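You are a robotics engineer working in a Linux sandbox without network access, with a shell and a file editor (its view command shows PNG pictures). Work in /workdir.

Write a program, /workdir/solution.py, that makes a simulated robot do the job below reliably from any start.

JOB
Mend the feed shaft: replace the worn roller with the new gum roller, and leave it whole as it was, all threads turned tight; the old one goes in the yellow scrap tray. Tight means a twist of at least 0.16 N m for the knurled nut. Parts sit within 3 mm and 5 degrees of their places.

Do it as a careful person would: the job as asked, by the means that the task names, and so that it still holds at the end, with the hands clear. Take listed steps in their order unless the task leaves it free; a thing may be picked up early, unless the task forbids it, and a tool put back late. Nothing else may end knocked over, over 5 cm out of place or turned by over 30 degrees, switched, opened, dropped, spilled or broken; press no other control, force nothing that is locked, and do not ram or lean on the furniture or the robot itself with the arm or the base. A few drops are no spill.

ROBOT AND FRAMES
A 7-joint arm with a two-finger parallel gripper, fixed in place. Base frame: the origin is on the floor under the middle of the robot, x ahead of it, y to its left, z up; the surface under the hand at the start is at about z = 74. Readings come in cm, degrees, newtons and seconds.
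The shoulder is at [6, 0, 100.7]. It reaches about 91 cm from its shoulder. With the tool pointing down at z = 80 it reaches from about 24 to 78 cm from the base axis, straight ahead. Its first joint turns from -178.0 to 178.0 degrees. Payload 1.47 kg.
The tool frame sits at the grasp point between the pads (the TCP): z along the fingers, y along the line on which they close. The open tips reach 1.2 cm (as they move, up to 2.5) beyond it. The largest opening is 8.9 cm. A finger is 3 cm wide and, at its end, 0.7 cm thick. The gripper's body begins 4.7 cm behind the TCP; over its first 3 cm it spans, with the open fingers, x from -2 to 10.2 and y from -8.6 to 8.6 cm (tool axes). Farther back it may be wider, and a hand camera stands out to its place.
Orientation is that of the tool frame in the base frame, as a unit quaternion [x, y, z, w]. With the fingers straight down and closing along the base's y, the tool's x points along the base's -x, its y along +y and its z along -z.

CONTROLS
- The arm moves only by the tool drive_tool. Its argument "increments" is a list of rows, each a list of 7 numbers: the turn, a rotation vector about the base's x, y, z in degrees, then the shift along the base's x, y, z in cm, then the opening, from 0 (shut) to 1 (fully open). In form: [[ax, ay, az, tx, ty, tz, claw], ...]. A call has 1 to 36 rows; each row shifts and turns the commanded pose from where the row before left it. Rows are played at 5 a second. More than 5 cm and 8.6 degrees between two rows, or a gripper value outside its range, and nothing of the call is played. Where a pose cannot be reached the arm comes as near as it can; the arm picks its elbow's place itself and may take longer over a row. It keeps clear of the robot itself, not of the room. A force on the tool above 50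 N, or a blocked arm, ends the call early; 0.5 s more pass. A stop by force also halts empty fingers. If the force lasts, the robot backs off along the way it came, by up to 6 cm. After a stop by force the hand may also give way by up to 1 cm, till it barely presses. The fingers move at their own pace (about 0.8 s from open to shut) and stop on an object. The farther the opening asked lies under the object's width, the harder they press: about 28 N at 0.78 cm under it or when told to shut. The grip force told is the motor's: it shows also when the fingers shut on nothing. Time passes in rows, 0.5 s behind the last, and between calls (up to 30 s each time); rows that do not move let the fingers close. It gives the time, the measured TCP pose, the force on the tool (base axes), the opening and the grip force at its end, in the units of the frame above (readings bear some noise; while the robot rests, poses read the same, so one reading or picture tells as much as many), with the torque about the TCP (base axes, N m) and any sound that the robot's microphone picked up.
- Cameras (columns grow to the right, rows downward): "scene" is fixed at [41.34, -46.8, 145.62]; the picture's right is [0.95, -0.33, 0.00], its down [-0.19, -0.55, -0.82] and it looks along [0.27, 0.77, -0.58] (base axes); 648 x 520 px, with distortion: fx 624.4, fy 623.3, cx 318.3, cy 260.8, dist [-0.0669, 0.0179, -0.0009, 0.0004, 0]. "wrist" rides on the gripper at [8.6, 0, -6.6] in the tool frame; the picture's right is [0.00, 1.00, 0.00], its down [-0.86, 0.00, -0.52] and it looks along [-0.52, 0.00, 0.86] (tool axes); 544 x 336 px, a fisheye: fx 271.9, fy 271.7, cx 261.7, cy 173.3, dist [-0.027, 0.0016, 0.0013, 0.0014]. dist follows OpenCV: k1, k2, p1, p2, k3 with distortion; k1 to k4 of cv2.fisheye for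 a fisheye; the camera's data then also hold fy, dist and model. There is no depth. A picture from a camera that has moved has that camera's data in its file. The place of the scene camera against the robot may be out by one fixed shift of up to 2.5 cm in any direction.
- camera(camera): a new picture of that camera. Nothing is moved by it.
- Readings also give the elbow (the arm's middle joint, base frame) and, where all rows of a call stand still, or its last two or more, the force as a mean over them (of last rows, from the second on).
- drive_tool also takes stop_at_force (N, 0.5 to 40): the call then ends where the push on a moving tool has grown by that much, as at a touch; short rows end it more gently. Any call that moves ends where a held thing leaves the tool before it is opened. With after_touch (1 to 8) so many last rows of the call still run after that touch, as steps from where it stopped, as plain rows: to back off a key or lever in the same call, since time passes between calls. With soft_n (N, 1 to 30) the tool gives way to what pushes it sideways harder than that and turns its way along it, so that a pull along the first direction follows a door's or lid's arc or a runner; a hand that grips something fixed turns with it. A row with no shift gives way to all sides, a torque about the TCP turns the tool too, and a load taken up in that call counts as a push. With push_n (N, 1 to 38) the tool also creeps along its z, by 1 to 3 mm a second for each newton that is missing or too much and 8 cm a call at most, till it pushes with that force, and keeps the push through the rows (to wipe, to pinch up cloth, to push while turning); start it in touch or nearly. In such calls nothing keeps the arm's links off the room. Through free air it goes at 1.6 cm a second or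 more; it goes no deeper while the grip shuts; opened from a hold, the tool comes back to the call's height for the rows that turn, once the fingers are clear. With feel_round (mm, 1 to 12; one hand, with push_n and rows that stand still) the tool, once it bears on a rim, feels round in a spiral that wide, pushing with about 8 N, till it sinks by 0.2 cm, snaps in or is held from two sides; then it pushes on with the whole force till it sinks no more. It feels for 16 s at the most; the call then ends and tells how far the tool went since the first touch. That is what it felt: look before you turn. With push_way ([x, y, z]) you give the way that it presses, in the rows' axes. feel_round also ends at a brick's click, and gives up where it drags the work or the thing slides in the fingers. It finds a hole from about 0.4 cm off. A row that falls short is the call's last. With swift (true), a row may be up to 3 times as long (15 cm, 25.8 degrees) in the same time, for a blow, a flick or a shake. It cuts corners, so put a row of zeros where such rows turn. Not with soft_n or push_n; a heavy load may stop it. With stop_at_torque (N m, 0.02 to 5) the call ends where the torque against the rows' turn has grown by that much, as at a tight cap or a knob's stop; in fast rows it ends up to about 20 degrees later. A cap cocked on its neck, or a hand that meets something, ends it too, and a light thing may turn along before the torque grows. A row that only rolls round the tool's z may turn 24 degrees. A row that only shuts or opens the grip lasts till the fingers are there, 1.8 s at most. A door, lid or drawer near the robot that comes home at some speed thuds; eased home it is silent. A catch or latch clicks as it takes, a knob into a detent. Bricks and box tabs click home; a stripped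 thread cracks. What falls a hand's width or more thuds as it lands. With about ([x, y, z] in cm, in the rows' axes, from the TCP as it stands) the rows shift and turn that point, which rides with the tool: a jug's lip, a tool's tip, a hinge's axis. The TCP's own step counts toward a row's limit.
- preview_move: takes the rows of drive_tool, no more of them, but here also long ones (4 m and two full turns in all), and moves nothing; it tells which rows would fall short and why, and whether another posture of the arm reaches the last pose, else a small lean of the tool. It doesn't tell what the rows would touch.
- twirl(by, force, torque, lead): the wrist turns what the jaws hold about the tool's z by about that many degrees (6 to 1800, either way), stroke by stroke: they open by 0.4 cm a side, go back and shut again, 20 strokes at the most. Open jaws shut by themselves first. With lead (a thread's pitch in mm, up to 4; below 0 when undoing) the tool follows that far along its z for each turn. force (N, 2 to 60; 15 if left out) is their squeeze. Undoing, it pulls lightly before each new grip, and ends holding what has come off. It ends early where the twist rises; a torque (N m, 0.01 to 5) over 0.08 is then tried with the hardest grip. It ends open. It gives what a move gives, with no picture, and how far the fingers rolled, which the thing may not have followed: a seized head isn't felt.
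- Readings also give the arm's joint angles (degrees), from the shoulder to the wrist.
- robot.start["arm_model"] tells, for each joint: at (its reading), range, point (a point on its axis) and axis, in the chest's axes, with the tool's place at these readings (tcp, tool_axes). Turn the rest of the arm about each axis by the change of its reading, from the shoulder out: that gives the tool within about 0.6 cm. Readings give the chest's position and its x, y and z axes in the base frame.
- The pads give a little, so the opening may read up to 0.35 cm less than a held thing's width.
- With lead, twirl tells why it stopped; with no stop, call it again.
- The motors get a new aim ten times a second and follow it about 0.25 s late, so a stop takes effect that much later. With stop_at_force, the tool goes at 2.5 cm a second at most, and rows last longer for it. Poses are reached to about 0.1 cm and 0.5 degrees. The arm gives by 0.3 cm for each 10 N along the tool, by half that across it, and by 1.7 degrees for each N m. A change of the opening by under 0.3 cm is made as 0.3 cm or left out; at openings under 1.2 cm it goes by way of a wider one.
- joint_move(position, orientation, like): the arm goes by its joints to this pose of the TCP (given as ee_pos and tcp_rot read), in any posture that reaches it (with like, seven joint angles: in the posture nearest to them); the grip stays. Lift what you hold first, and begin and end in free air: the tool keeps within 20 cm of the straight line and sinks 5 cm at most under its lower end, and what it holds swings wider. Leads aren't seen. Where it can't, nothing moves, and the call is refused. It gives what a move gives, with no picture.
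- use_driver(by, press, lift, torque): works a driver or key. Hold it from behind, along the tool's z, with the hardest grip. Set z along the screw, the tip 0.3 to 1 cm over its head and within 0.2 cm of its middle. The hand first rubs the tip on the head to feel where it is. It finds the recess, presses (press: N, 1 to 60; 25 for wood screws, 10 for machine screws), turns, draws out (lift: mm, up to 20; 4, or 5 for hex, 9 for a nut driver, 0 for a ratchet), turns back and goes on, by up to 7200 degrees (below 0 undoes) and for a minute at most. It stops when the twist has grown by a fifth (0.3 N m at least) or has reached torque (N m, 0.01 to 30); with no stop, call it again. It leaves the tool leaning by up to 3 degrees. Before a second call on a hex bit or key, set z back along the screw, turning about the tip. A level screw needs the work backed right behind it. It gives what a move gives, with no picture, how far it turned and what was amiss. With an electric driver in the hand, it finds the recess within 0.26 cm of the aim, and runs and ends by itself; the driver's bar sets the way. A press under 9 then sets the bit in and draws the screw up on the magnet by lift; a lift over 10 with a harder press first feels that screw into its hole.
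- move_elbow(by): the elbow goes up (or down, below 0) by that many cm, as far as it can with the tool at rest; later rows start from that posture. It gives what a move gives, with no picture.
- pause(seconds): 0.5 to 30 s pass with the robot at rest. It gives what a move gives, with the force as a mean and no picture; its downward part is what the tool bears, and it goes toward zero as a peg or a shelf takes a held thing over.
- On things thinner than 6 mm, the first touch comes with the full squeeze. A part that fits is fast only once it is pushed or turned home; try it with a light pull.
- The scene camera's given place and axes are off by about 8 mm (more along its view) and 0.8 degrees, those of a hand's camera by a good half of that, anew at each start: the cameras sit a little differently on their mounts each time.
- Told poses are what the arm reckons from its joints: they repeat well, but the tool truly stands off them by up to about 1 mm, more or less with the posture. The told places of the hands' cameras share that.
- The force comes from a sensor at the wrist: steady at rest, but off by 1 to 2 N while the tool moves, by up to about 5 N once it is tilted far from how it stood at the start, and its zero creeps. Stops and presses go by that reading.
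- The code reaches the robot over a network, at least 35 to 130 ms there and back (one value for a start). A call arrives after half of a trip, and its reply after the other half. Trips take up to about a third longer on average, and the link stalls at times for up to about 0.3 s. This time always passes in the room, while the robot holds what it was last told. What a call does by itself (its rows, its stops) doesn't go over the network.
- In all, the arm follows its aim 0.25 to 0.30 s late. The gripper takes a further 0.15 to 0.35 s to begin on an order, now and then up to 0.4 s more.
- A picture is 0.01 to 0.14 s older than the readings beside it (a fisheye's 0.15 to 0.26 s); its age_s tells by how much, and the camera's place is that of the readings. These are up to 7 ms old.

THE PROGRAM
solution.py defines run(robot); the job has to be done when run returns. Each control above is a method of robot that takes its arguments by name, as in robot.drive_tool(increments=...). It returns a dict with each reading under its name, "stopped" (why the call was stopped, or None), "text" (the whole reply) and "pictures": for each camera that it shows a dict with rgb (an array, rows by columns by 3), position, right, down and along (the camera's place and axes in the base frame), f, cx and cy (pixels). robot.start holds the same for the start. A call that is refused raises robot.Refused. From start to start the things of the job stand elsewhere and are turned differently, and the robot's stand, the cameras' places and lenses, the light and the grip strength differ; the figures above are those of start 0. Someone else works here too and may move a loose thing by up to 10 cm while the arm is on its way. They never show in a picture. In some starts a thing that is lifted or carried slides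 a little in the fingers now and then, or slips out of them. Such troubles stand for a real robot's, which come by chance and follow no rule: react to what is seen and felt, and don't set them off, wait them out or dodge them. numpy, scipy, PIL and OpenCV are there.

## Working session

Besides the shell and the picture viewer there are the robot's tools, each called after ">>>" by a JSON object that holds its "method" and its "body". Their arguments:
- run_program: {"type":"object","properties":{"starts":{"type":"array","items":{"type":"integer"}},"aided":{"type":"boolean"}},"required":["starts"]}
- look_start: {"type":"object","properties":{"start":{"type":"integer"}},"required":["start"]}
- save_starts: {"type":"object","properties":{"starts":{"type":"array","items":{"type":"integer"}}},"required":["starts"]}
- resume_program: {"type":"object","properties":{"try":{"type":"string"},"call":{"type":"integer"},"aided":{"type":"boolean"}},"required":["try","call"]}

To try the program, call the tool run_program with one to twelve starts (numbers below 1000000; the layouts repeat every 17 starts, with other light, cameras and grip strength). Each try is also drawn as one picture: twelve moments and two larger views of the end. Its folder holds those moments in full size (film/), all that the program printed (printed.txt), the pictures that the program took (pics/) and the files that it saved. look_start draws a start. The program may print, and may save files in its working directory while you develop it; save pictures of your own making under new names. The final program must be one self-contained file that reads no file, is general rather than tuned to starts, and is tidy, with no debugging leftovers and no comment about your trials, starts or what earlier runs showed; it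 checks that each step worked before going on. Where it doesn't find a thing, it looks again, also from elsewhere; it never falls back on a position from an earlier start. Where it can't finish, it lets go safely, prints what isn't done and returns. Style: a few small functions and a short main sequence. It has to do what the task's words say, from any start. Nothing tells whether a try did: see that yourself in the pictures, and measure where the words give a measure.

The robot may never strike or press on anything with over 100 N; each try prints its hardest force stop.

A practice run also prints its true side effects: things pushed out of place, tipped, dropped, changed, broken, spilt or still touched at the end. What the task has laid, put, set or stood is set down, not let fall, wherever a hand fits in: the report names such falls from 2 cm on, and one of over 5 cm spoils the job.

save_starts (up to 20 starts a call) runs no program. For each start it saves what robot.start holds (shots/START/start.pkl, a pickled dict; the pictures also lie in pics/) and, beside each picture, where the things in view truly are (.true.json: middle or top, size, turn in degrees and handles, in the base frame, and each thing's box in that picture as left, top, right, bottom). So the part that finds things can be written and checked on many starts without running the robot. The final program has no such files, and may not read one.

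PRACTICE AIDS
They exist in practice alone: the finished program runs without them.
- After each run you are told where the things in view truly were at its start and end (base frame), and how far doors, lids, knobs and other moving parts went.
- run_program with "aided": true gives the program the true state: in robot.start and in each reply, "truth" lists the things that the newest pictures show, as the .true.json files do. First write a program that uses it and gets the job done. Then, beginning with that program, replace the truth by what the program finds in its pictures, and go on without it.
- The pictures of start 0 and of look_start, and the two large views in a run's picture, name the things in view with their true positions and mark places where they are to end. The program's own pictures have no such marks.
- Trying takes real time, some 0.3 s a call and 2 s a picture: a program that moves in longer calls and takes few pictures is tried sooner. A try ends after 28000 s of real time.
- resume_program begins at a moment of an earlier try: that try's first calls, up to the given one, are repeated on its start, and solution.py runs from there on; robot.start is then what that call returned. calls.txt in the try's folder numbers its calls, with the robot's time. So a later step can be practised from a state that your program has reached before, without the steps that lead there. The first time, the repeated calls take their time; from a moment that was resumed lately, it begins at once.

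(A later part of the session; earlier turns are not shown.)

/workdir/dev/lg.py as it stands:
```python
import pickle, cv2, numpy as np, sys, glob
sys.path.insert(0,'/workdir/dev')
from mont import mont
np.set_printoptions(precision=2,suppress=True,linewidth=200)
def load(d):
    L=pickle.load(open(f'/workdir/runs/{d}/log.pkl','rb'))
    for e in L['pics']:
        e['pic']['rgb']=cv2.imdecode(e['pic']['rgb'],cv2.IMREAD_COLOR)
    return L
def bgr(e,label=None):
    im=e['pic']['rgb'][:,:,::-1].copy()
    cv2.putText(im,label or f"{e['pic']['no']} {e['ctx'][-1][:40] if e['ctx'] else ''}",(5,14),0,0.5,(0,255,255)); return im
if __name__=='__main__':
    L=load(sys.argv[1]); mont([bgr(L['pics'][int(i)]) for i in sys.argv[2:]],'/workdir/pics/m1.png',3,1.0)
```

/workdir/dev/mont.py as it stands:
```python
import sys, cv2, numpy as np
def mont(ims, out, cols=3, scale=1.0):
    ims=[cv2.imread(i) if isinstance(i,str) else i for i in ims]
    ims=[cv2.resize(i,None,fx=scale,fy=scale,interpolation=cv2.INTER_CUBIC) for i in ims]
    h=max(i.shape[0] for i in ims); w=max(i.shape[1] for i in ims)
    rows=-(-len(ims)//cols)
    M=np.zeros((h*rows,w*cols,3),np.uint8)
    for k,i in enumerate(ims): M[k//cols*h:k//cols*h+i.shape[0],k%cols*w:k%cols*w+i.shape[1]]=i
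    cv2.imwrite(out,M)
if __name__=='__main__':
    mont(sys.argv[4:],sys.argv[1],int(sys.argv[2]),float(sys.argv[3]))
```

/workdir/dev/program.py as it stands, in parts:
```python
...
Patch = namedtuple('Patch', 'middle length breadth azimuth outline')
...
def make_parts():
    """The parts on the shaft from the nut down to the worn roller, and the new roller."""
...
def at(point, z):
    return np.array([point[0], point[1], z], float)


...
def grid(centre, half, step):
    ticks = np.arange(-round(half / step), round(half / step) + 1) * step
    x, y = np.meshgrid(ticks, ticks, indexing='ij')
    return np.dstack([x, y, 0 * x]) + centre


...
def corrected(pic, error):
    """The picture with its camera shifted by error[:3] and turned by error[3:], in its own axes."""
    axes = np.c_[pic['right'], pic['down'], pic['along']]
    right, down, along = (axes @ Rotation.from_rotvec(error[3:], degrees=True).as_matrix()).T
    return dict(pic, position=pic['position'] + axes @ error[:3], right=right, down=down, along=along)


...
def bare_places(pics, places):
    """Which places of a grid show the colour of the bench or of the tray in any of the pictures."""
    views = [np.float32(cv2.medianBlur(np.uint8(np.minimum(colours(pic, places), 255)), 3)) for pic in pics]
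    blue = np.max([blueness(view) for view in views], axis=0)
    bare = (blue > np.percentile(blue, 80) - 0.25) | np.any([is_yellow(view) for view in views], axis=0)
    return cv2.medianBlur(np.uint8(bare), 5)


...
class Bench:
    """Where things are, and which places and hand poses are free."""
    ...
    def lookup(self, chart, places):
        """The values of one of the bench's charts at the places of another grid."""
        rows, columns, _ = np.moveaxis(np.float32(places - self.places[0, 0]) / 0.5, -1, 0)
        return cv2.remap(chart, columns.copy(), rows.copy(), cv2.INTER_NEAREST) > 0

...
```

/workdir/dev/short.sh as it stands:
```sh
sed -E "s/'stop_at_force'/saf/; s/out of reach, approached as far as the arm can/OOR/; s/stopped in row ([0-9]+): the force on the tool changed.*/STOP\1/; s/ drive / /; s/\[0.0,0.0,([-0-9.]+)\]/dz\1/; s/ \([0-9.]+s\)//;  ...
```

View /workdir/pics/m1.png

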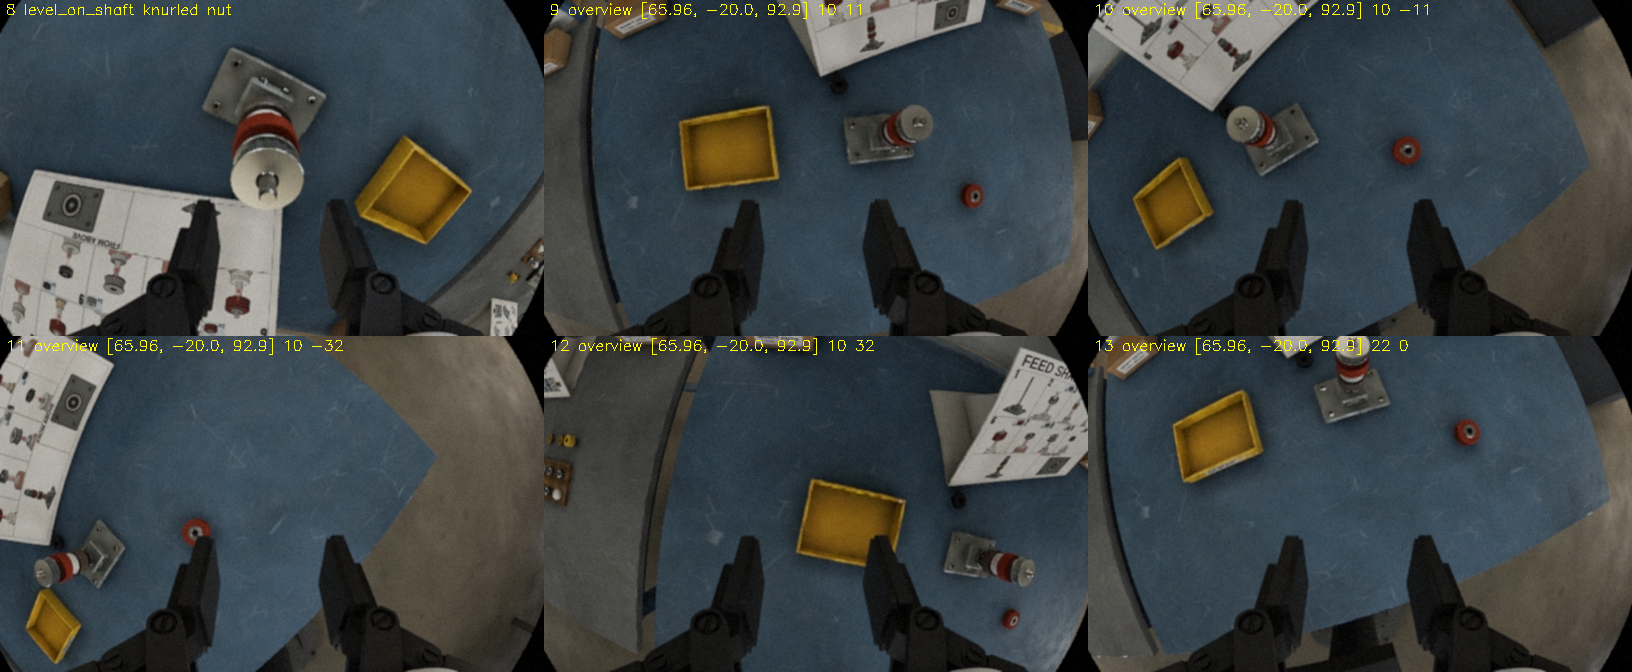

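```bash
cd /workdir; for s in 34 42; do echo "=== $s"; grep -n "INJECT\|^!! \(move\|grasp\|lay_flat\|home_in\)" runs/017_start$s/log.txt | head -12 | cut -c1-120; done; n=$(grep -n "INJECT" runs/017_start34/log.txt | tail -2 | head -1 | cut -d: -f1); sed -n "$((n+8)),$((n+95))p" runs/017_start34/log.txt | grep -v "= overview\|>> overview" | sh dev/short.sh 170
```

```text
=== 34
213:INJECT new roller plate
225:!! thread_on Trouble('INJECTED plate new roller')
319:!! lay_flat Trouble('the arm cannot reach a pose')
320:!! home_in Trouble('the arm cannot reach a pose')
414:!! lay_flat Trouble('the arm cannot reach a pose')
415:!! home_in Trouble('the arm cannot reach a pose')
509:!! lay_flat Trouble('the arm cannot reach a pose')
510:!! home_in Trouble('the arm cannot reach a pose')
604:!! lay_flat Trouble('the arm cannot reach a pose')
605:!! home_in Trouble('the arm cannot reach a pose')
699:!! lay_flat Trouble('the arm cannot reach a pose')
700:!! home_in Trouble('the arm cannot reach a pose')
=== 42
217:INJECT new roller none
258:INJECT grooved pulley rim
271:!! thread_on Trouble('INJECTED rim grooved pulley')
379:!! lay_flat Trouble('the arm cannot reach a pose')
380:!! home_in Trouble('the arm cannot reach a pose')
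489:!! lay_flat Trouble('the arm cannot reach a pose')
490:!! home_in Trouble('the arm cannot reach a pose')
599:!! lay_flat Trouble('the arm cannot reach a pose')
600:!! home_in Trouble('the arm cannot reach a pose')
709:!! lay_flat Trouble('the arm cannot reach a pose')
710:!! home_in Trouble('the arm cannot reach a pose')
782:!! lay_flat Trouble('the arm cannot reach a pose')
#132 t426.2 1r dz0.0  foot[61.11,20.13,75.96] lean0.2,34.8 F[-0.25,-0.63,-0.15] w6.09 q[0,28,21,120,-91,21,-75]
#133 t427.9 5r dz18.64  foot[61.04,20.15,94.57] lean0.2,34.8 F[0.3,-0.8,-0.4] w6.09 q[-10,4,34,123,-40,28,-120]
#134 t430.5 pause  {'seconds': 2} foot[61.05,20.15,94.57] lean0.1,34.8 F[0.33,-0.85,-0.41] w6.09 q[-10,4,34,123,-40,28,-120]
#135 camera pic16 [([60.9, 19.9, 76.0], 26), ([62.9, 0.5, 75.4], 0)]
!! thread_on Trouble('INJECTED plate new roller')
>> put_aside new roller
#136 t431.7 3r dz0.0  foot[61.05,20.15,94.57] lean0.1,34.8 F[0.34,-0.88,-0.35] w6.09 q[-10,4,34,123,-40,28,-120]
#137 t432.5 1r dz0.0  foot[61.05,20.15,94.57] lean0.1,34.8 F[0.34,-0.89,-0.32] w6.09 q[-10,4,34,123,-40,28,-120]
#138 t434.5 7r [-3.21,-1.81,1.43]  foot[56.72,18.44,96.63] lean0.0,-0.0 F[0.4,-0.8,0.1] w6.09 q[-12,15,36,97,-9,71,-149]
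#139 t442.3 36r [0.03,-0.01,-0.02]  foot[56.73,18.48,96.6] lean0.0,0.3 F[0.5,-0.7,0.0] w6.09 q[10,13,11,97,-2,70,79]
#140 t444.9 10r [0.01,-0.0,-0.01]  foot[56.76,18.47,96.63] lean-0.0,0.3 F[0.3,-0.7,0.0] w6.09 q[15,13,6,97,-1,70,136]
#141 t446.2 4r [9.11,1.66,-2.03]  foot[65.9,20.08,94.56] lean0.2,-0.0 F[0.2,-0.5,0.3] w6.09 q[13,34,8,70,-4,77,137]
>>> level_on_shaft new roller
#142 camera pic17 [([60.9, 19.9, 76.0], 26), ([62.9, 0.5, 75.4], 0)]
  = find_level pic17 new roller [65.86, 20.12, 92.9] 80.10 93.20 -> (89.80,0.05)
>> fetch new roller
>>> home_in new roller
#143 t449.0 4r [-8.71,-2.92,2.04]  foot[57.15,17.14,96.6] lean-0.3,-0.2 F[0.6,-0.5,-0.3] w6.09 q[12,13,8,97,-2,70,136]
#144 t453.9 22r [0.06,0.01,-0.0]  foot[57.22,17.19,96.66] lean0.1,-0.1 F[0.5,-0.6,0.1] w6.09 q[2,13,19,97,-5,70,3]
#145 t455.7 6r [-5.42,9.54,11.0]  foot[52.78,27.37,108.02] lean-0.0,-29.9 F[0.5,-0.6,-0.1] w6.09 q[6,-13,22,119,8,43,-6]
#146 camera pic18 [([60.9, 19.9, 76.0], 26), ([62.9, 0.5, 75.4], 0)]
  = spot_part pic18 new roller [65.86, 20.12, 74.0] 45 () -> ([60.16, 19.82, 74.0],0.42)
#147 t457.9 6r [6.93,-20.37,-0.02]  foot[59.96,6.46,107.94] lean-0.1,-29.8 F[0.3,-0.8,-0.3] w6.09 q[-5,-12,11,119,4,43,-3]
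#148 camera pic19 [([60.9, 19.9, 76.0], 26), ([62.9, 0.5, 75.4], 0)]
  = spot_part pic19 new roller [65.86, 20.12, 74.0] 45 () -> ([60.01, 19.97, 74.0],0.32)
  = choose_grip new roller -> ((35,0.30,1.00),335)
#149 t460.2 6r [0.03,0.01,-10.38]  foot[59.62,6.44,96.59] lean0.4,-0.1 F[0.4,-0.5,-0.1] w6.09 q[-4,11,12,99,-3,70,2]
#150 t465.7 25r [1.7,-0.2,0.01]  foot[59.6,6.44,96.56] lean-0.0,-0.1 F[0.3,-0.3,0.0] w6.09 q[-20,16,30,94,-8,72,-150]
#151 t468.5 7r [-1.36,13.74,-2.03]  foot[60.16,19.66,94.6] lean-0.0,35.2 F[0.4,-0.6,-0.2] w6.09 q[-11,2,34,125,-40,27,-120]
#152 t469.7 3r [0.01,0.15,-7.8]  foot[60.15,19.92,86.83] lean-0.2,35.0 F[0.3,-0.6,-0.3] w6.09 q[-8,12,30,126,-62,22,-101]
>>>> sight new roller
#153 camera pic20 [([60.9, 19.9, 76.0], 26), ([62.9, 0.5, 75.4], 0)]
  = spot_part pic20 new roller [60.16, 19.82, 74.0] 12 -> ([60.06, 19.92, 74.0],0.31)
  = spot_part pic20 new roller [60.16, 19.82, 75.0] 12 -> ([59.36, 20.02, 75.0],0.33)
#154 t470.9 2r dz7.77  foot[60.1,19.85,94.59] lean-0.2,34.8 F[0.6,-0.5,-0.2] w6.09 q[-11,2,34,125,-39,27,-121]
#155 t472.9 7r [-1.46,-1.42,2.08]  foot[56.72,18.56,96.63] lean0.3,-0.1 F[0.3,-0.5,-0.1] w6.09 q[-11,17,36,94,-10,72,-149]
#156 t478.5 25r [-1.72,-0.17,-0.03]  foot[56.73,18.59,96.57] lean-0.1,0.3 F[0.4,-0.5,0.0] w6.09 q[3,12,19,98,-4,71,3]
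#157 t480.2 6r [-5.06,7.89,10.57]  foot[52.88,27.32,108.1] lean-0.1,-30.4 F[0.4,-0.7,-0.2] w6.09 q[7,-15,21,121,9,43,-6]
#158 camera pic21 [([60.9, 19.9, 76.0], 26), ([62.9, 0.5, 75.4], 0)]
  = spot_part pic21 new roller [65.86, 20.12, 74.0] 45 ([60.16, 19.82, 74.0]) -> ([65.86, 20.12, 74.0],0)
#159 t483.3 6r [6.72,-19.91,-0.08]  foot[59.89,6.65,107.93] lean0.3,-29.6 F[0.4,-0.6,-0.5] w6.09 q[-7,-14,13,120,5,44,-3]
#160 camera pic22 [([60.9, 19.9, 76.0], 26), ([62.9, 0.5, 75.4], 0)]
  = spot_part pic22 new roller [65.86, 20.12, 74.0] 45 ([60.16, 19.82, 74.0]) -> ([65.86, 20.12, 74.0],0)
#161 t485.6 6r [6.71,-19.27,0.05]  foot[66.55,-13.4,107.98] lean-0.3,-29.9 F[0.3,-0.5,-0.5] w6.09 q[-16,1,4,105,0,44,0]
#162 camera pic23 [([60.9, 19.9, 76.0], 26), ([62.9, 0.5, 75.4], 0)]
  = spot_part pic23 new roller [65.86, 20.12, 74.0] 45 ([60.16, 19.82, 74.0]) -> ([65.86, 20.12, 74.0],0)
#163 t489.8 15r [-19.6,58.41,0.02]  foot[46.17,47.27,107.96] lean-0.1,-30.3 F[0.7,-0.7,-0.5] w6.09 q[15,1,35,106,0,43,0]
#164 camera pic24 [([60.9, 19.9, 76.0], 26), ([62.9, 0.5, 75.4], 0)]
  = spot_part pic24 new roller [65.86, 20.12, 74.0] 45 ([60.16, 19.82, 74.0]) -> ([65.86, 20.12, 74.0],0)
#165 t492.6 9r [-1.87,-33.11,0.05]  foot[45.0,13.1,108.07] lean0.3,-30.0 F[0.4,-0.5,-0.4] w6.09 q[3,-42,12,141,12,51,-10]
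#166 camera pic25 [([60.9, 19.9, 76.0], 26), ([62.9, 0.5, 75.4], 0)]
  = spot_part pic25 new roller [65.86, 20.12, 74.0] 45 ([60.16, 19.82, 74.0]) -> ([65.86, 20.12, 74.0],0)
>>>> lay_flat new roller
#167 t495.5 5r [8.08,13.82,-0.07]  foot[52.93,27.26,107.99] lean-0.4,-30.0 F[0.4,-0.5,-0.6] w6.09 q[6,-15,22,121,10,44,-7]
#168 camera pic26 [([60.9, 19.9, 76.0], 26), ([62.9, 0.5, 75.4], 0)]
#169 t498.1 6r [6.66,-19.85,0.01]  foot[59.85,6.66,107.98] lean0.3,-29.8 F[0.3,-0.5,-0.5] w6.09 q[-6,-14,11,121,4,43,-3]
#170 camera pic27 [([60.9, 19.9, 76.0], 26), ([62.9, 0.5, 75.4], 0)]
#171 t500.1 6r [6.76,-19.27,0.01]  foot[66.58,-13.38,107.99] lean0.0,-30.0 F[0.3,-0.4,-0.5] w6.09 q[-15,1,2,105,0,44,0]
#172 camera pic28 [([60.9, 19.9, 76.0], 26), ([62.9, 0.5, 75.4], 0)]
#173 t504.5 15r [-19.63,58.38,0.01]  foot[46.29,47.12,108.03] lean-0.1,-30.1 F[0.4,-0.6,-0.2] w6.09 q[14,1,36,106,-1,44,1]
#174 camera pic29 [([60.9, 19.9, 76.0], 26), ([62.9, 0.5, 75.4], 0)]
#175 t507.0 9r [-1.97,-32.98,-0.02]  foot[44.94,13.16,107.94] lean-0.1,-29.8 F[0.6,-0.4,-0.5] w6.09 q[4,-42,11,141,13,51,-10]
#176 camera pic30 [([60.9, 19.9, 76.0], 26), ([62.9, 0.5, 75.4], 0)]
  = spot_stray (pic26,pic27,pic28,pic29,pic30) new roller [65.86, 20.12, 92.9] 40 -> ([100.46, 56.91, 74.0],9.77,5.75,174.56,arr)
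```

```bash
cd /workdir; for d in runs/017_*; do echo "== $d $(grep -m1 -o 'calibrate -> [^(]*' $d/log.txt | head -1) $(grep -m1 '= calibrate' $d/log.txt | cut -c1-60)"; awk '/^INJECT/{k=$0} /camera pic/{last=$0} /INJECTED/ && k!=""{print k " :: " last; k=""}' $d/log.txt | cut -c1-160; done; echo; for d in runs/01[0-2]_* runs/00[89]_*; do if grep -q "left the tool" $d/log.txt 2>/dev/null; then echo "== $d"; grep -A12 "left the tool" $d/log.txt | grep "left the tool\|camera\|!!" | cut -c1-120 | head -4; fi; done
```

```text
== runs/017_start34    = calibrate  -> [65.86, 20.12, 92.9] (0.5s)
INJECT new roller plate :: #135 camera pic16 [([60.9, 19.9, 76.0], 26), ([62.9, 0.5, 75.4], 0)]
== runs/017_start35    = calibrate  -> [61.09, -0.06, 92.9] (0.5s)
INJECT new roller rim :: #136 camera pic16 [([64.3, -11.6, 76.3], 90), ([43.1, -1.5, 75.4], 0)]
== runs/017_start36    = calibrate  -> [66.14, -5.0, 92.9] (0.4s)
INJECT new roller rim :: #137 camera pic16 [([65.5, -18.0, 75.4], 0), ([48.0, -5.1, 75.4], 0)]
INJECT grooved pulley tray :: #215 camera pic30 [([67.5, 25.9, 75.3], 0)]
== runs/017_start37    = calibrate  -> [43.15, -50.25, 92.9] (0.5s)
INJECT new roller tip :: #132 camera pic16 [([39.1, -36.0, 76.0], 26), ([35.7, -30.8, 75.4], 0)]
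INJECT grooved pulley rim :: #236 camera pic41 [([34.1, -43.3, 75.9], 90)]
INJECT bearing tip :: #347 camera pic64 [([32.3, -53.2, 74.5], 180)]
== runs/017_start38    = calibrate  -> [65.94, -20.04, 92.9] (0.5s)
INJECT new roller tray :: #131 camera pic16 [([67.1, 10.5, 75.8], 0), ([46.5, -27.5, 75.4], 0)]
== runs/017_start39    = calibrate  -> [65.96, -20.0, 92.9] (0.5s)
== runs/017_start40    = calibrate  -> [50.24, -43.14, 92.9] (0.5s)
INJECT new roller tip :: #157 camera pic21 [([55.8, -54.3, 75.4], 180), ([36.7, -28.3, 75.4], 0)]
INJECT grooved pulley tip :: #206 camera pic30 [([45.0, -36.7, 74.9], 180)]
INJECT gum roller plate :: #276 camera pic42 [([50.2, -43.1, 82.1], 180), ([46.7, -39.4, 76.0], 27)]
== runs/017_start42    = calibrate  -> [70.96, 0.01, 92.9] (0.4s)
INJECT grooved pulley rim :: #159 camera pic19 [([53.6, -10.4, 75.9], 90)]
== runs/017_start43    = calibrate  -> [43.2, -43.04, 92.9] (0.4s)
INJECT new roller rim :: #135 camera pic16 [([31.8, -37.7, 76.3], 90), ([23.7, -49.0, 75.4], 0)]
INJECT grooved pulley plate :: #254 camera pic41 [([46.1, -40.4, 76.9], 46)]
== runs/017_start46    = calibrate  -> [60.97, 39.65, 92.9] (0.4s)
INJECT new roller tray :: #131 camera pic16 [([40.1, 62.0, 75.8], 0), ([49.0, 44.1, 75.4], 0)]

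== runs/012_start19
#221 t558.6 drive 4r [0.0,0.0,14.54]  foot[55.66,1.0,94.61] lean0.0,0.3 F[0.0,-0.1,-0.4] w2.04 q[-14,5,15,110,-1,64,136]
!! find_bore Trouble('the timing pulley is not properly in the fingers')
!! thread_on Trouble('the timing pulley is not properly in the fingers')
#225 camera pic30 [([51.4, 3.9, 75.0], 180)]
== runs/012_start22
#95 t348.5 drive 3r [-0.03,-0.06,-6.04]  foot[45.1,-25.93,78.97] lean-0.1,35.0 F[-1.1,0.4,0.2] w2.4 q[-62,8,23,141,71,25
!! set_down Trouble('the grooved pulley is not properly in the fingers')
!! park Trouble('the grooved pulley is not properly in the fingers')
#100 camera pic13 [([50.7, -30.1, 74.9], 0)]
== runs/012_start24
#45 t250.2 drive 11r [0.0,0.0,5.4] {'stop_at_force': 15} foot[43.04,-43.2,92.14] lean0.0,-0.0 F[1.1,0.4,0.0] w2.12 q[-51
!! take_off Trouble('the timing pulley is not properly in the fingers')
!! fetch Trouble('the timing pulley is not properly in the fingers')
#50 camera pic9 [([43.1, -43.1, 90.2], 0)]
```

```bash
cd /workdir; for d in runs/00[5-9]_* runs/01[0-2]_*; do if [ -f $d/printed.txt ]; then t=$(grep -c Trouble $d/printed.txt); [ "$t" != 0 ] && echo "$d: $(cat $d/printed.txt | cut -c1-90 | uniq -c | head -5 | tr '\n' '|')"; fi; done | cut -c1-330; echo; python3 dev/lg.py 017_start37 64 65 66 67 68 69 70 71 72; n=$(grep -n "INJECTED tip bearing" runs/017_start37/log.txt | head -1 | cut -d: -f1); sed -n "$((n+1)),$((n+75))p" runs/017_start37/log.txt | grep -v "= overview\|>> overview\|^#[0-9]* t" | sh dev/short.sh 150
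```

```text
runs/010_start7:       1 Traceback (most recent call last):|      1   File "solution.py", line 824, in run|      1     try: (globals().get('_main') or _run)(p)|      1          ~~~~~~~~~~~~~~~~~~~~~~~~~~~~~~~~^^^|      1   File "solution.py", line 830, in _main|

>> put_aside bearing
>>> level_on_shaft bearing
#351 camera pic65 [([32.3, -53.2, 74.5], 180)]
  = find_level pic65 bearing [43.15, -50.25, 92.9] 87.50 93.20 -> (87.50,0.10)
>> fetch bearing
>>> home_in bearing
#355 camera pic66 [([32.3, -53.2, 74.5], 180)]
  = spot_part pic66 bearing [43.15, -50.25, 74.0] 45 () -> ([41.05, -55.05, 74.0],0.28)
#357 camera pic67 [([32.3, -53.2, 74.5], 180)]
  = spot_part pic67 bearing [43.15, -50.25, 74.0] 45 () -> ([47.95, -49.5, 74.0],0.23)
#359 camera pic68 [([32.3, -53.2, 74.5], 180)]
  = spot_part pic68 bearing [43.15, -50.25, 74.0] 45 () -> ([64.15, -30.75, 74.0],0.26)
#361 camera pic69 [([32.3, -53.2, 74.5], 180)]
  = spot_part pic69 bearing [43.15, -50.25, 74.0] 45 () -> ([34.6, -60.75, 74.0],0.19)
#363 camera pic70 [([32.3, -53.2, 74.5], 180)]
  = spot_part pic70 bearing [43.15, -50.25, 74.0] 45 () -> ([47.35, -55.95, 74.0],0.30)
  = choose_grip bearing -> ((35,0.78,0.60),75)
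>>>> sight bearing
#368 camera pic71 [([32.3, -53.2, 74.5], 180)]
  = spot_part pic71 bearing [47.35, -55.95, 74.0] 12 -> ([45.45, -46.25, 74.0],0.17)
  = spot_part pic71 bearing [47.35, -55.95, 75.0] 12 -> ([45.05, -47.65, 75.0],0.18)
#373 camera pic72 [([32.3, -53.2, 74.5], 180)]
  = spot_part pic72 bearing [43.15, -50.25, 74.0] 45 ([47.35, -55.95, 74.0]) -> ([41.5, -55.35, 74.0],0.24)
#375 camera pic73 [([32.3, -53.2, 74.5], 180)]
  = spot_part pic73 bearing [43.15, -50.25, 74.0] 45 ([47.35, -55.95, 74.0]) -> ([48.55, -49.95, 74.0],0.28)
#377 camera pic74 [([32.3, -53.2, 74.5], 180)]
  = spot_part pic74 bearing [43.15, -50.25, 74.0] 45 ([47.35, -55.95, 74.0]) -> ([64.3, -30.9, 74.0],0.24)
#379 camera pic75 [([32.3, -53.2, 74.5], 180)]
  = spot_part pic75 bearing [43.15, -50.25, 74.0] 45 ([47.35, -55.95, 74.0]) -> ([22.15, -59.7, 74.0],0.18)
#381 camera pic76 [([32.3, -53.2, 74.5], 180)]
  = spot_part pic76 bearing [43.15, -50.25, 74.0] 45 ([47.35, -55.95, 74.0]) -> ([22.9, -59.25, 74.0],0.15)
  = choose_grip bearing -> ((35,0.78,0.60),285)
```

View /workdir/pics/m1.png

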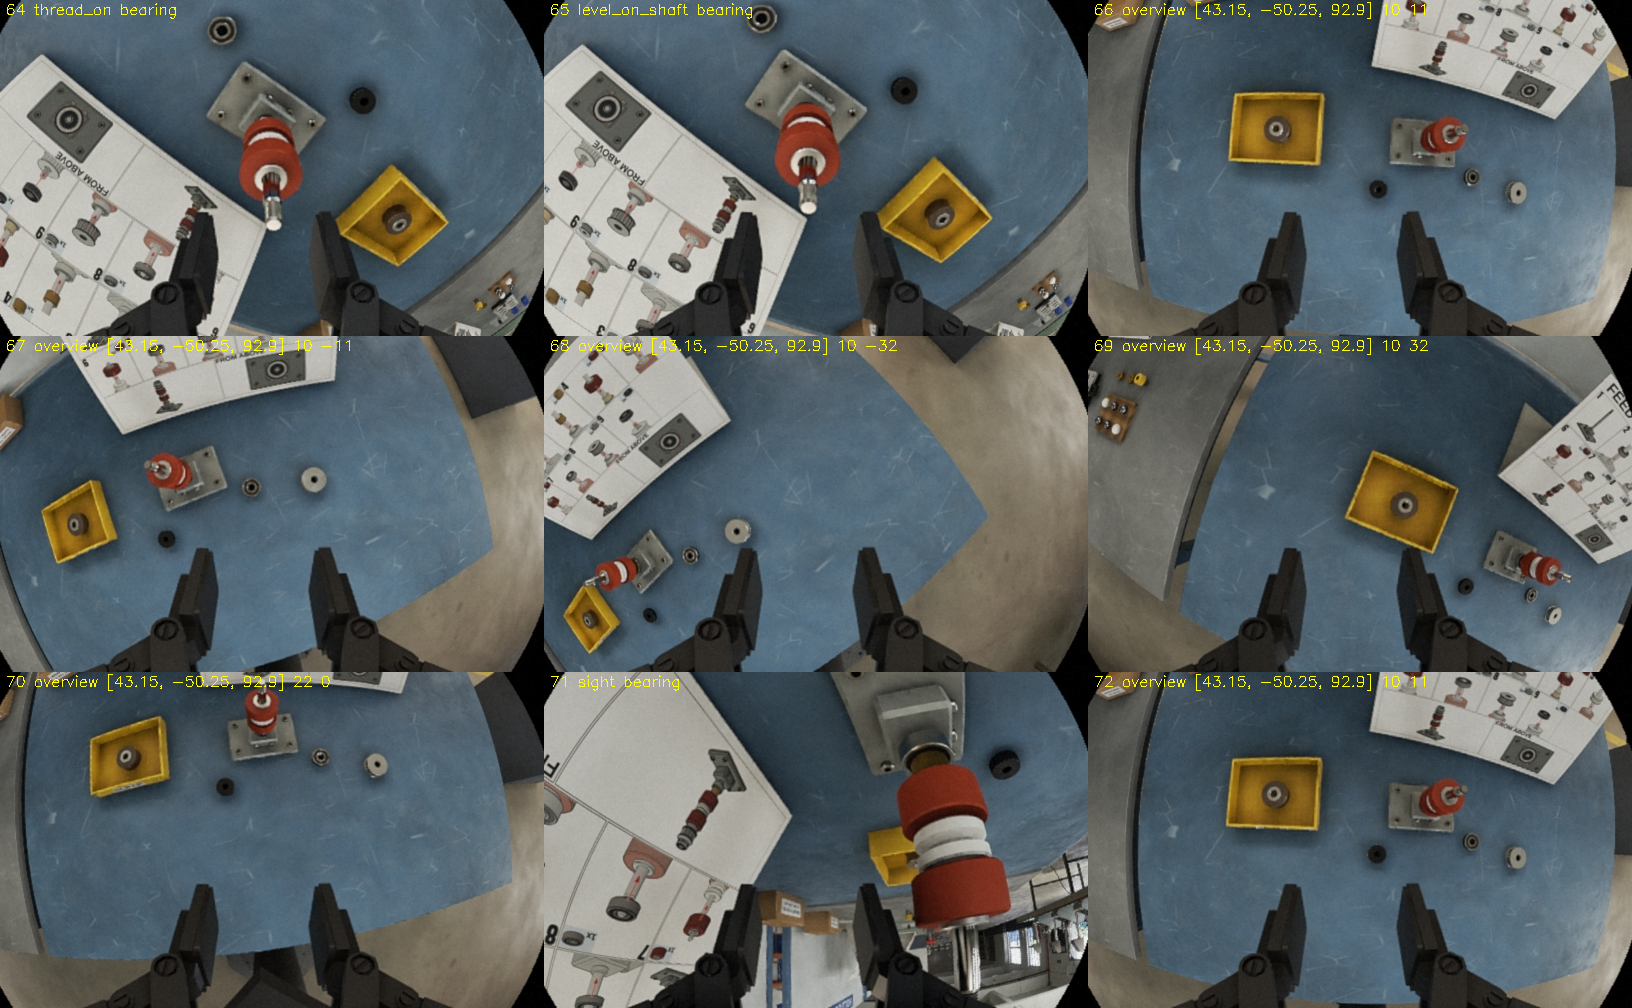

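```bash
cd /workdir; grep "= free_spot timing" runs/017_start37/log.txt | head -1 | cut -c1-100; python3 - <<'E'
import sys; sys.path.insert(0,'dev')
from lg import *
L=load('017_start37')
for i in (60,63,64):
    print(i,[(t['centre']) for t in L['pics'][i]['truth'] if 'timing' in t['name']])
E
for s in 38 36; do n=$(grep -n "met something" runs/017_start$s/log.txt | head -1 | cut -d: -f1); sed -n "$((n-16)),$((n))p" runs/017_start$s/log.txt | sh dev/short.sh 170; done; python3 dev/lg.py 017_start38 20 21
```

```text
  = free_spot timing pulley (0,0,0.20) -> [31.15, -54.75, 74.0] (0.1s)
60 [[31.2, -54.8, 75.0]]
63 [[31.2, -54.8, 75.0]]
64 [[23.2, -58.7, 75.0]]
>>>> sight new roller
#146 camera pic20 [([67.1, 10.5, 75.8], 0), ([46.5, -27.5, 75.4], 0)]
  = spot_part pic20 new roller [66.99, 10.41, 74.0] 12 -> ([67.19, 10.81, 74.0],0.52)
  = spot_part pic20 new roller [66.99, 10.41, 75.0] 12 -> ([66.99, 10.41, 75.0],0)
  = sight  -> [67.19, 10.79, 74.0]
#147 t438.8 3r [0.2,0.32,-5.0]  foot[67.2,10.72,81.79] lean-0.1,35.2 F[-0.5,-1.2,-0.2] w6.08 q[0,26,4,111,54,32,84]
>>>> sight new roller
#148 camera pic21 [([67.1, 10.5, 75.8], 0), ([46.5, -27.5, 75.4], 0)]
  = spot_part pic21 new roller [67.19, 10.79, 74.0] 12 -> ([67.19, 10.69, 74.0],0.49)
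  = spot_part pic21 new roller [67.19, 10.79, 75.0] 12 -> ([67.19, 10.79, 75.0],0)
  = sight  -> [67.19, 10.71, 74.0]
  = home_in  -> ((35,0.30,1.00),45)
>>> grasp new roller 45 35
#149 t439.9 1r dz0.0  foot[67.19,10.72,81.8] lean-0.1,35.2 F[-0.49,-1.1,-0.19] w6.08 q[0,26,4,111,54,32,84]
#150 t440.9 2r [0.0,0.03,-3.3]  foot[67.21,10.76,78.47] lean0.3,34.9 F[-0.5,-1.0,-0.3] w6.08 q[0,30,5,110,57,29,81]
#151 t443.2 9r dz-4.47 {saf: 6} foot[67.28,10.71,75.42] lean0.3,34.9 F[-0.5,-1.2,-0.2] w6.08 q[-1,34,6,109,60,27,77] STOP9
!! grasp Trouble('the hand met something on its way to the new roller')
>>>> sight grooved pulley
#230 camera pic34 [([67.5, 25.9, 75.3], 0)]
  = spot_part pic34 grooved pulley [67.94, 26.35, 74.0] 12 -> ([67.74, 25.65, 74.0],0.58)
  = spot_part pic34 grooved pulley [67.94, 26.35, 75.0] 12 -> ([55.94, 14.35, 75.0],-0.00)
  = sight  -> [67.77, 25.68, 74.0]
#231 t606.4 3r [-0.23,-0.67,-4.92]  foot[67.72,25.66,80.77] lean0.1,34.8 F[0.3,2.0,1.5] w5.24 q[17,55,30,66,-60,81,-61]
>>>> sight grooved pulley
#232 camera pic35 [([67.5, 25.9, 75.3], 0)]
  = spot_part pic35 grooved pulley [67.77, 25.68, 74.0] 12 -> ([67.87, 25.48, 74.0],0.53)
  = spot_part pic35 grooved pulley [67.77, 25.68, 75.0] 12 -> ([55.77, 13.68, 75.0],0.00)
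  = sight  -> [67.92, 25.5, 74.0]
  = home_in  -> ((35,1.00,0.50),275)
>>> grasp grooved pulley 275 35
#233 t607.5 1r dz0.0  foot[67.73,25.71,80.85] lean0.2,34.8 F[0.48,1.92,1.9] w5.24 q[17,55,30,66,-60,81,-61]
#234 t608.6 2r [0.11,-0.11,-2.36]  foot[67.82,25.62,78.42] lean-0.2,35.2 F[0.4,1.9,2.1] w5.24 q[18,57,29,65,-60,79,-60]
#235 t611.1 9r dz-4.42 {saf: 6} foot[67.87,25.55,75.15] lean-0.1,35.2 F[0.7,2.4,2.8] w5.24 q[18,60,27,65,-61,77,-58] STOP9
!! grasp Trouble('the hand met something on its way to the grooved pulley')
```

View /workdir/pics/m1.png

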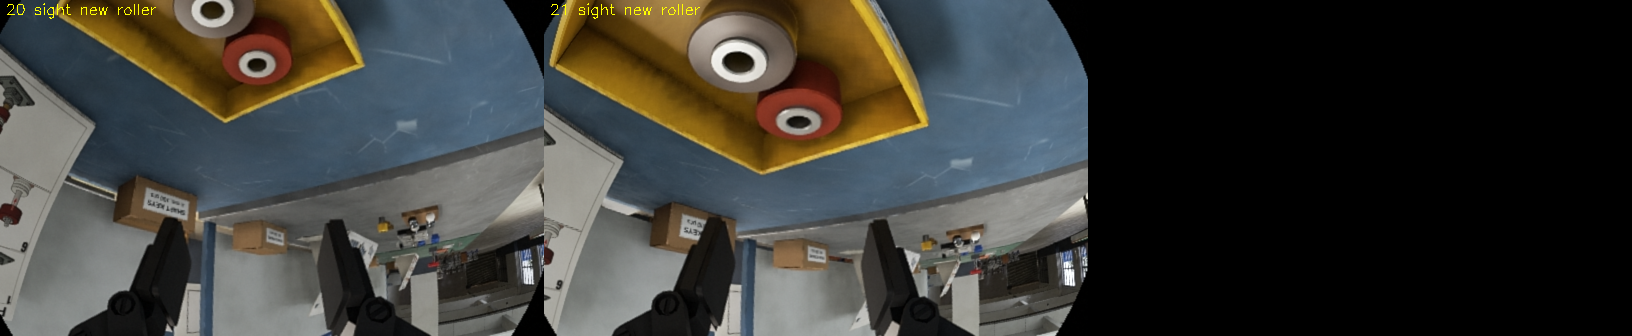

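```bash
cd /workdir; cat > dev/t9.py <<'E'
import sys; sys.path.insert(0,'/workdir/dev')
from lg import *
import program as P
def sets(d):
    L=load(d); out=[]; pics=L['pics']; i=2
    while i+4<len(pics):
        c=[e['ctx'][-1] if e['ctx'] else '' for e in pics[i:i+5]]
        if all(x.startswith('overview') for x in c) and c[0].endswith(' 10 11') and c[4].endswith(' 22 0'):
            out.append(pics[i:i+5]); i+=5
        else: i+=1
    return L,out
def bench_of(L):
    err=L['pics'][9]['err']; parts=P.make_parts()
    b=P.Bench(parts,L['bench']['shaft'],[P.corrected(e['pic'],err) for e in L['pics'][:2]])
    b.tray=P.Patch(*L['bench']['tray']); b.bare=L['bench']['bare']; return b,err
def parts_truth(e):
    return [(t['name'],t['centre'],t['tilt']) for t in e['truth'] if 'centre' in t and any(k in t['name'] for k in ('nut','pulley','bearing','roller')) and t['centre'][2]<78]
if __name__=='__main__':
    ims=[]
    for s in (34,35,37,39,40,42,43,36):
        L,S=sets(f'017_start{s}')
        if not S: continue
        b,err=bench_of(L); es=S[-1]
        pics=[P.corrected(e['pic'],err) for e in es]
        places=P.grid(P.at(b.shaft,P.TABLE+1.0),40,0.2)
        now=P.bare_places(pics,places); was=b.lookup(b.bare,places)
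        im=np.dstack([now*120+60*was,now*120+60*was,255*(was&(now==0))]).astype(np.uint8)
        for n,c,t in parts_truth(es[0]):
            r,cc=(np.array(c[:2])-places[0,0,:2])/0.2
            cv2.circle(im,(int(cc),int(r)),14,(0,255,0) if t in(0,180) else (0,255,255),1)
        im=im[::-1,::-1].copy(); cv2.putText(im,str(s),(5,14),0,0.5,(0,255,255)); ims.append(im)
    mont(ims,'/workdir/pics/m1.png',4,1.0)
E
python3 dev/t9.py
```

```text
(no output)
```

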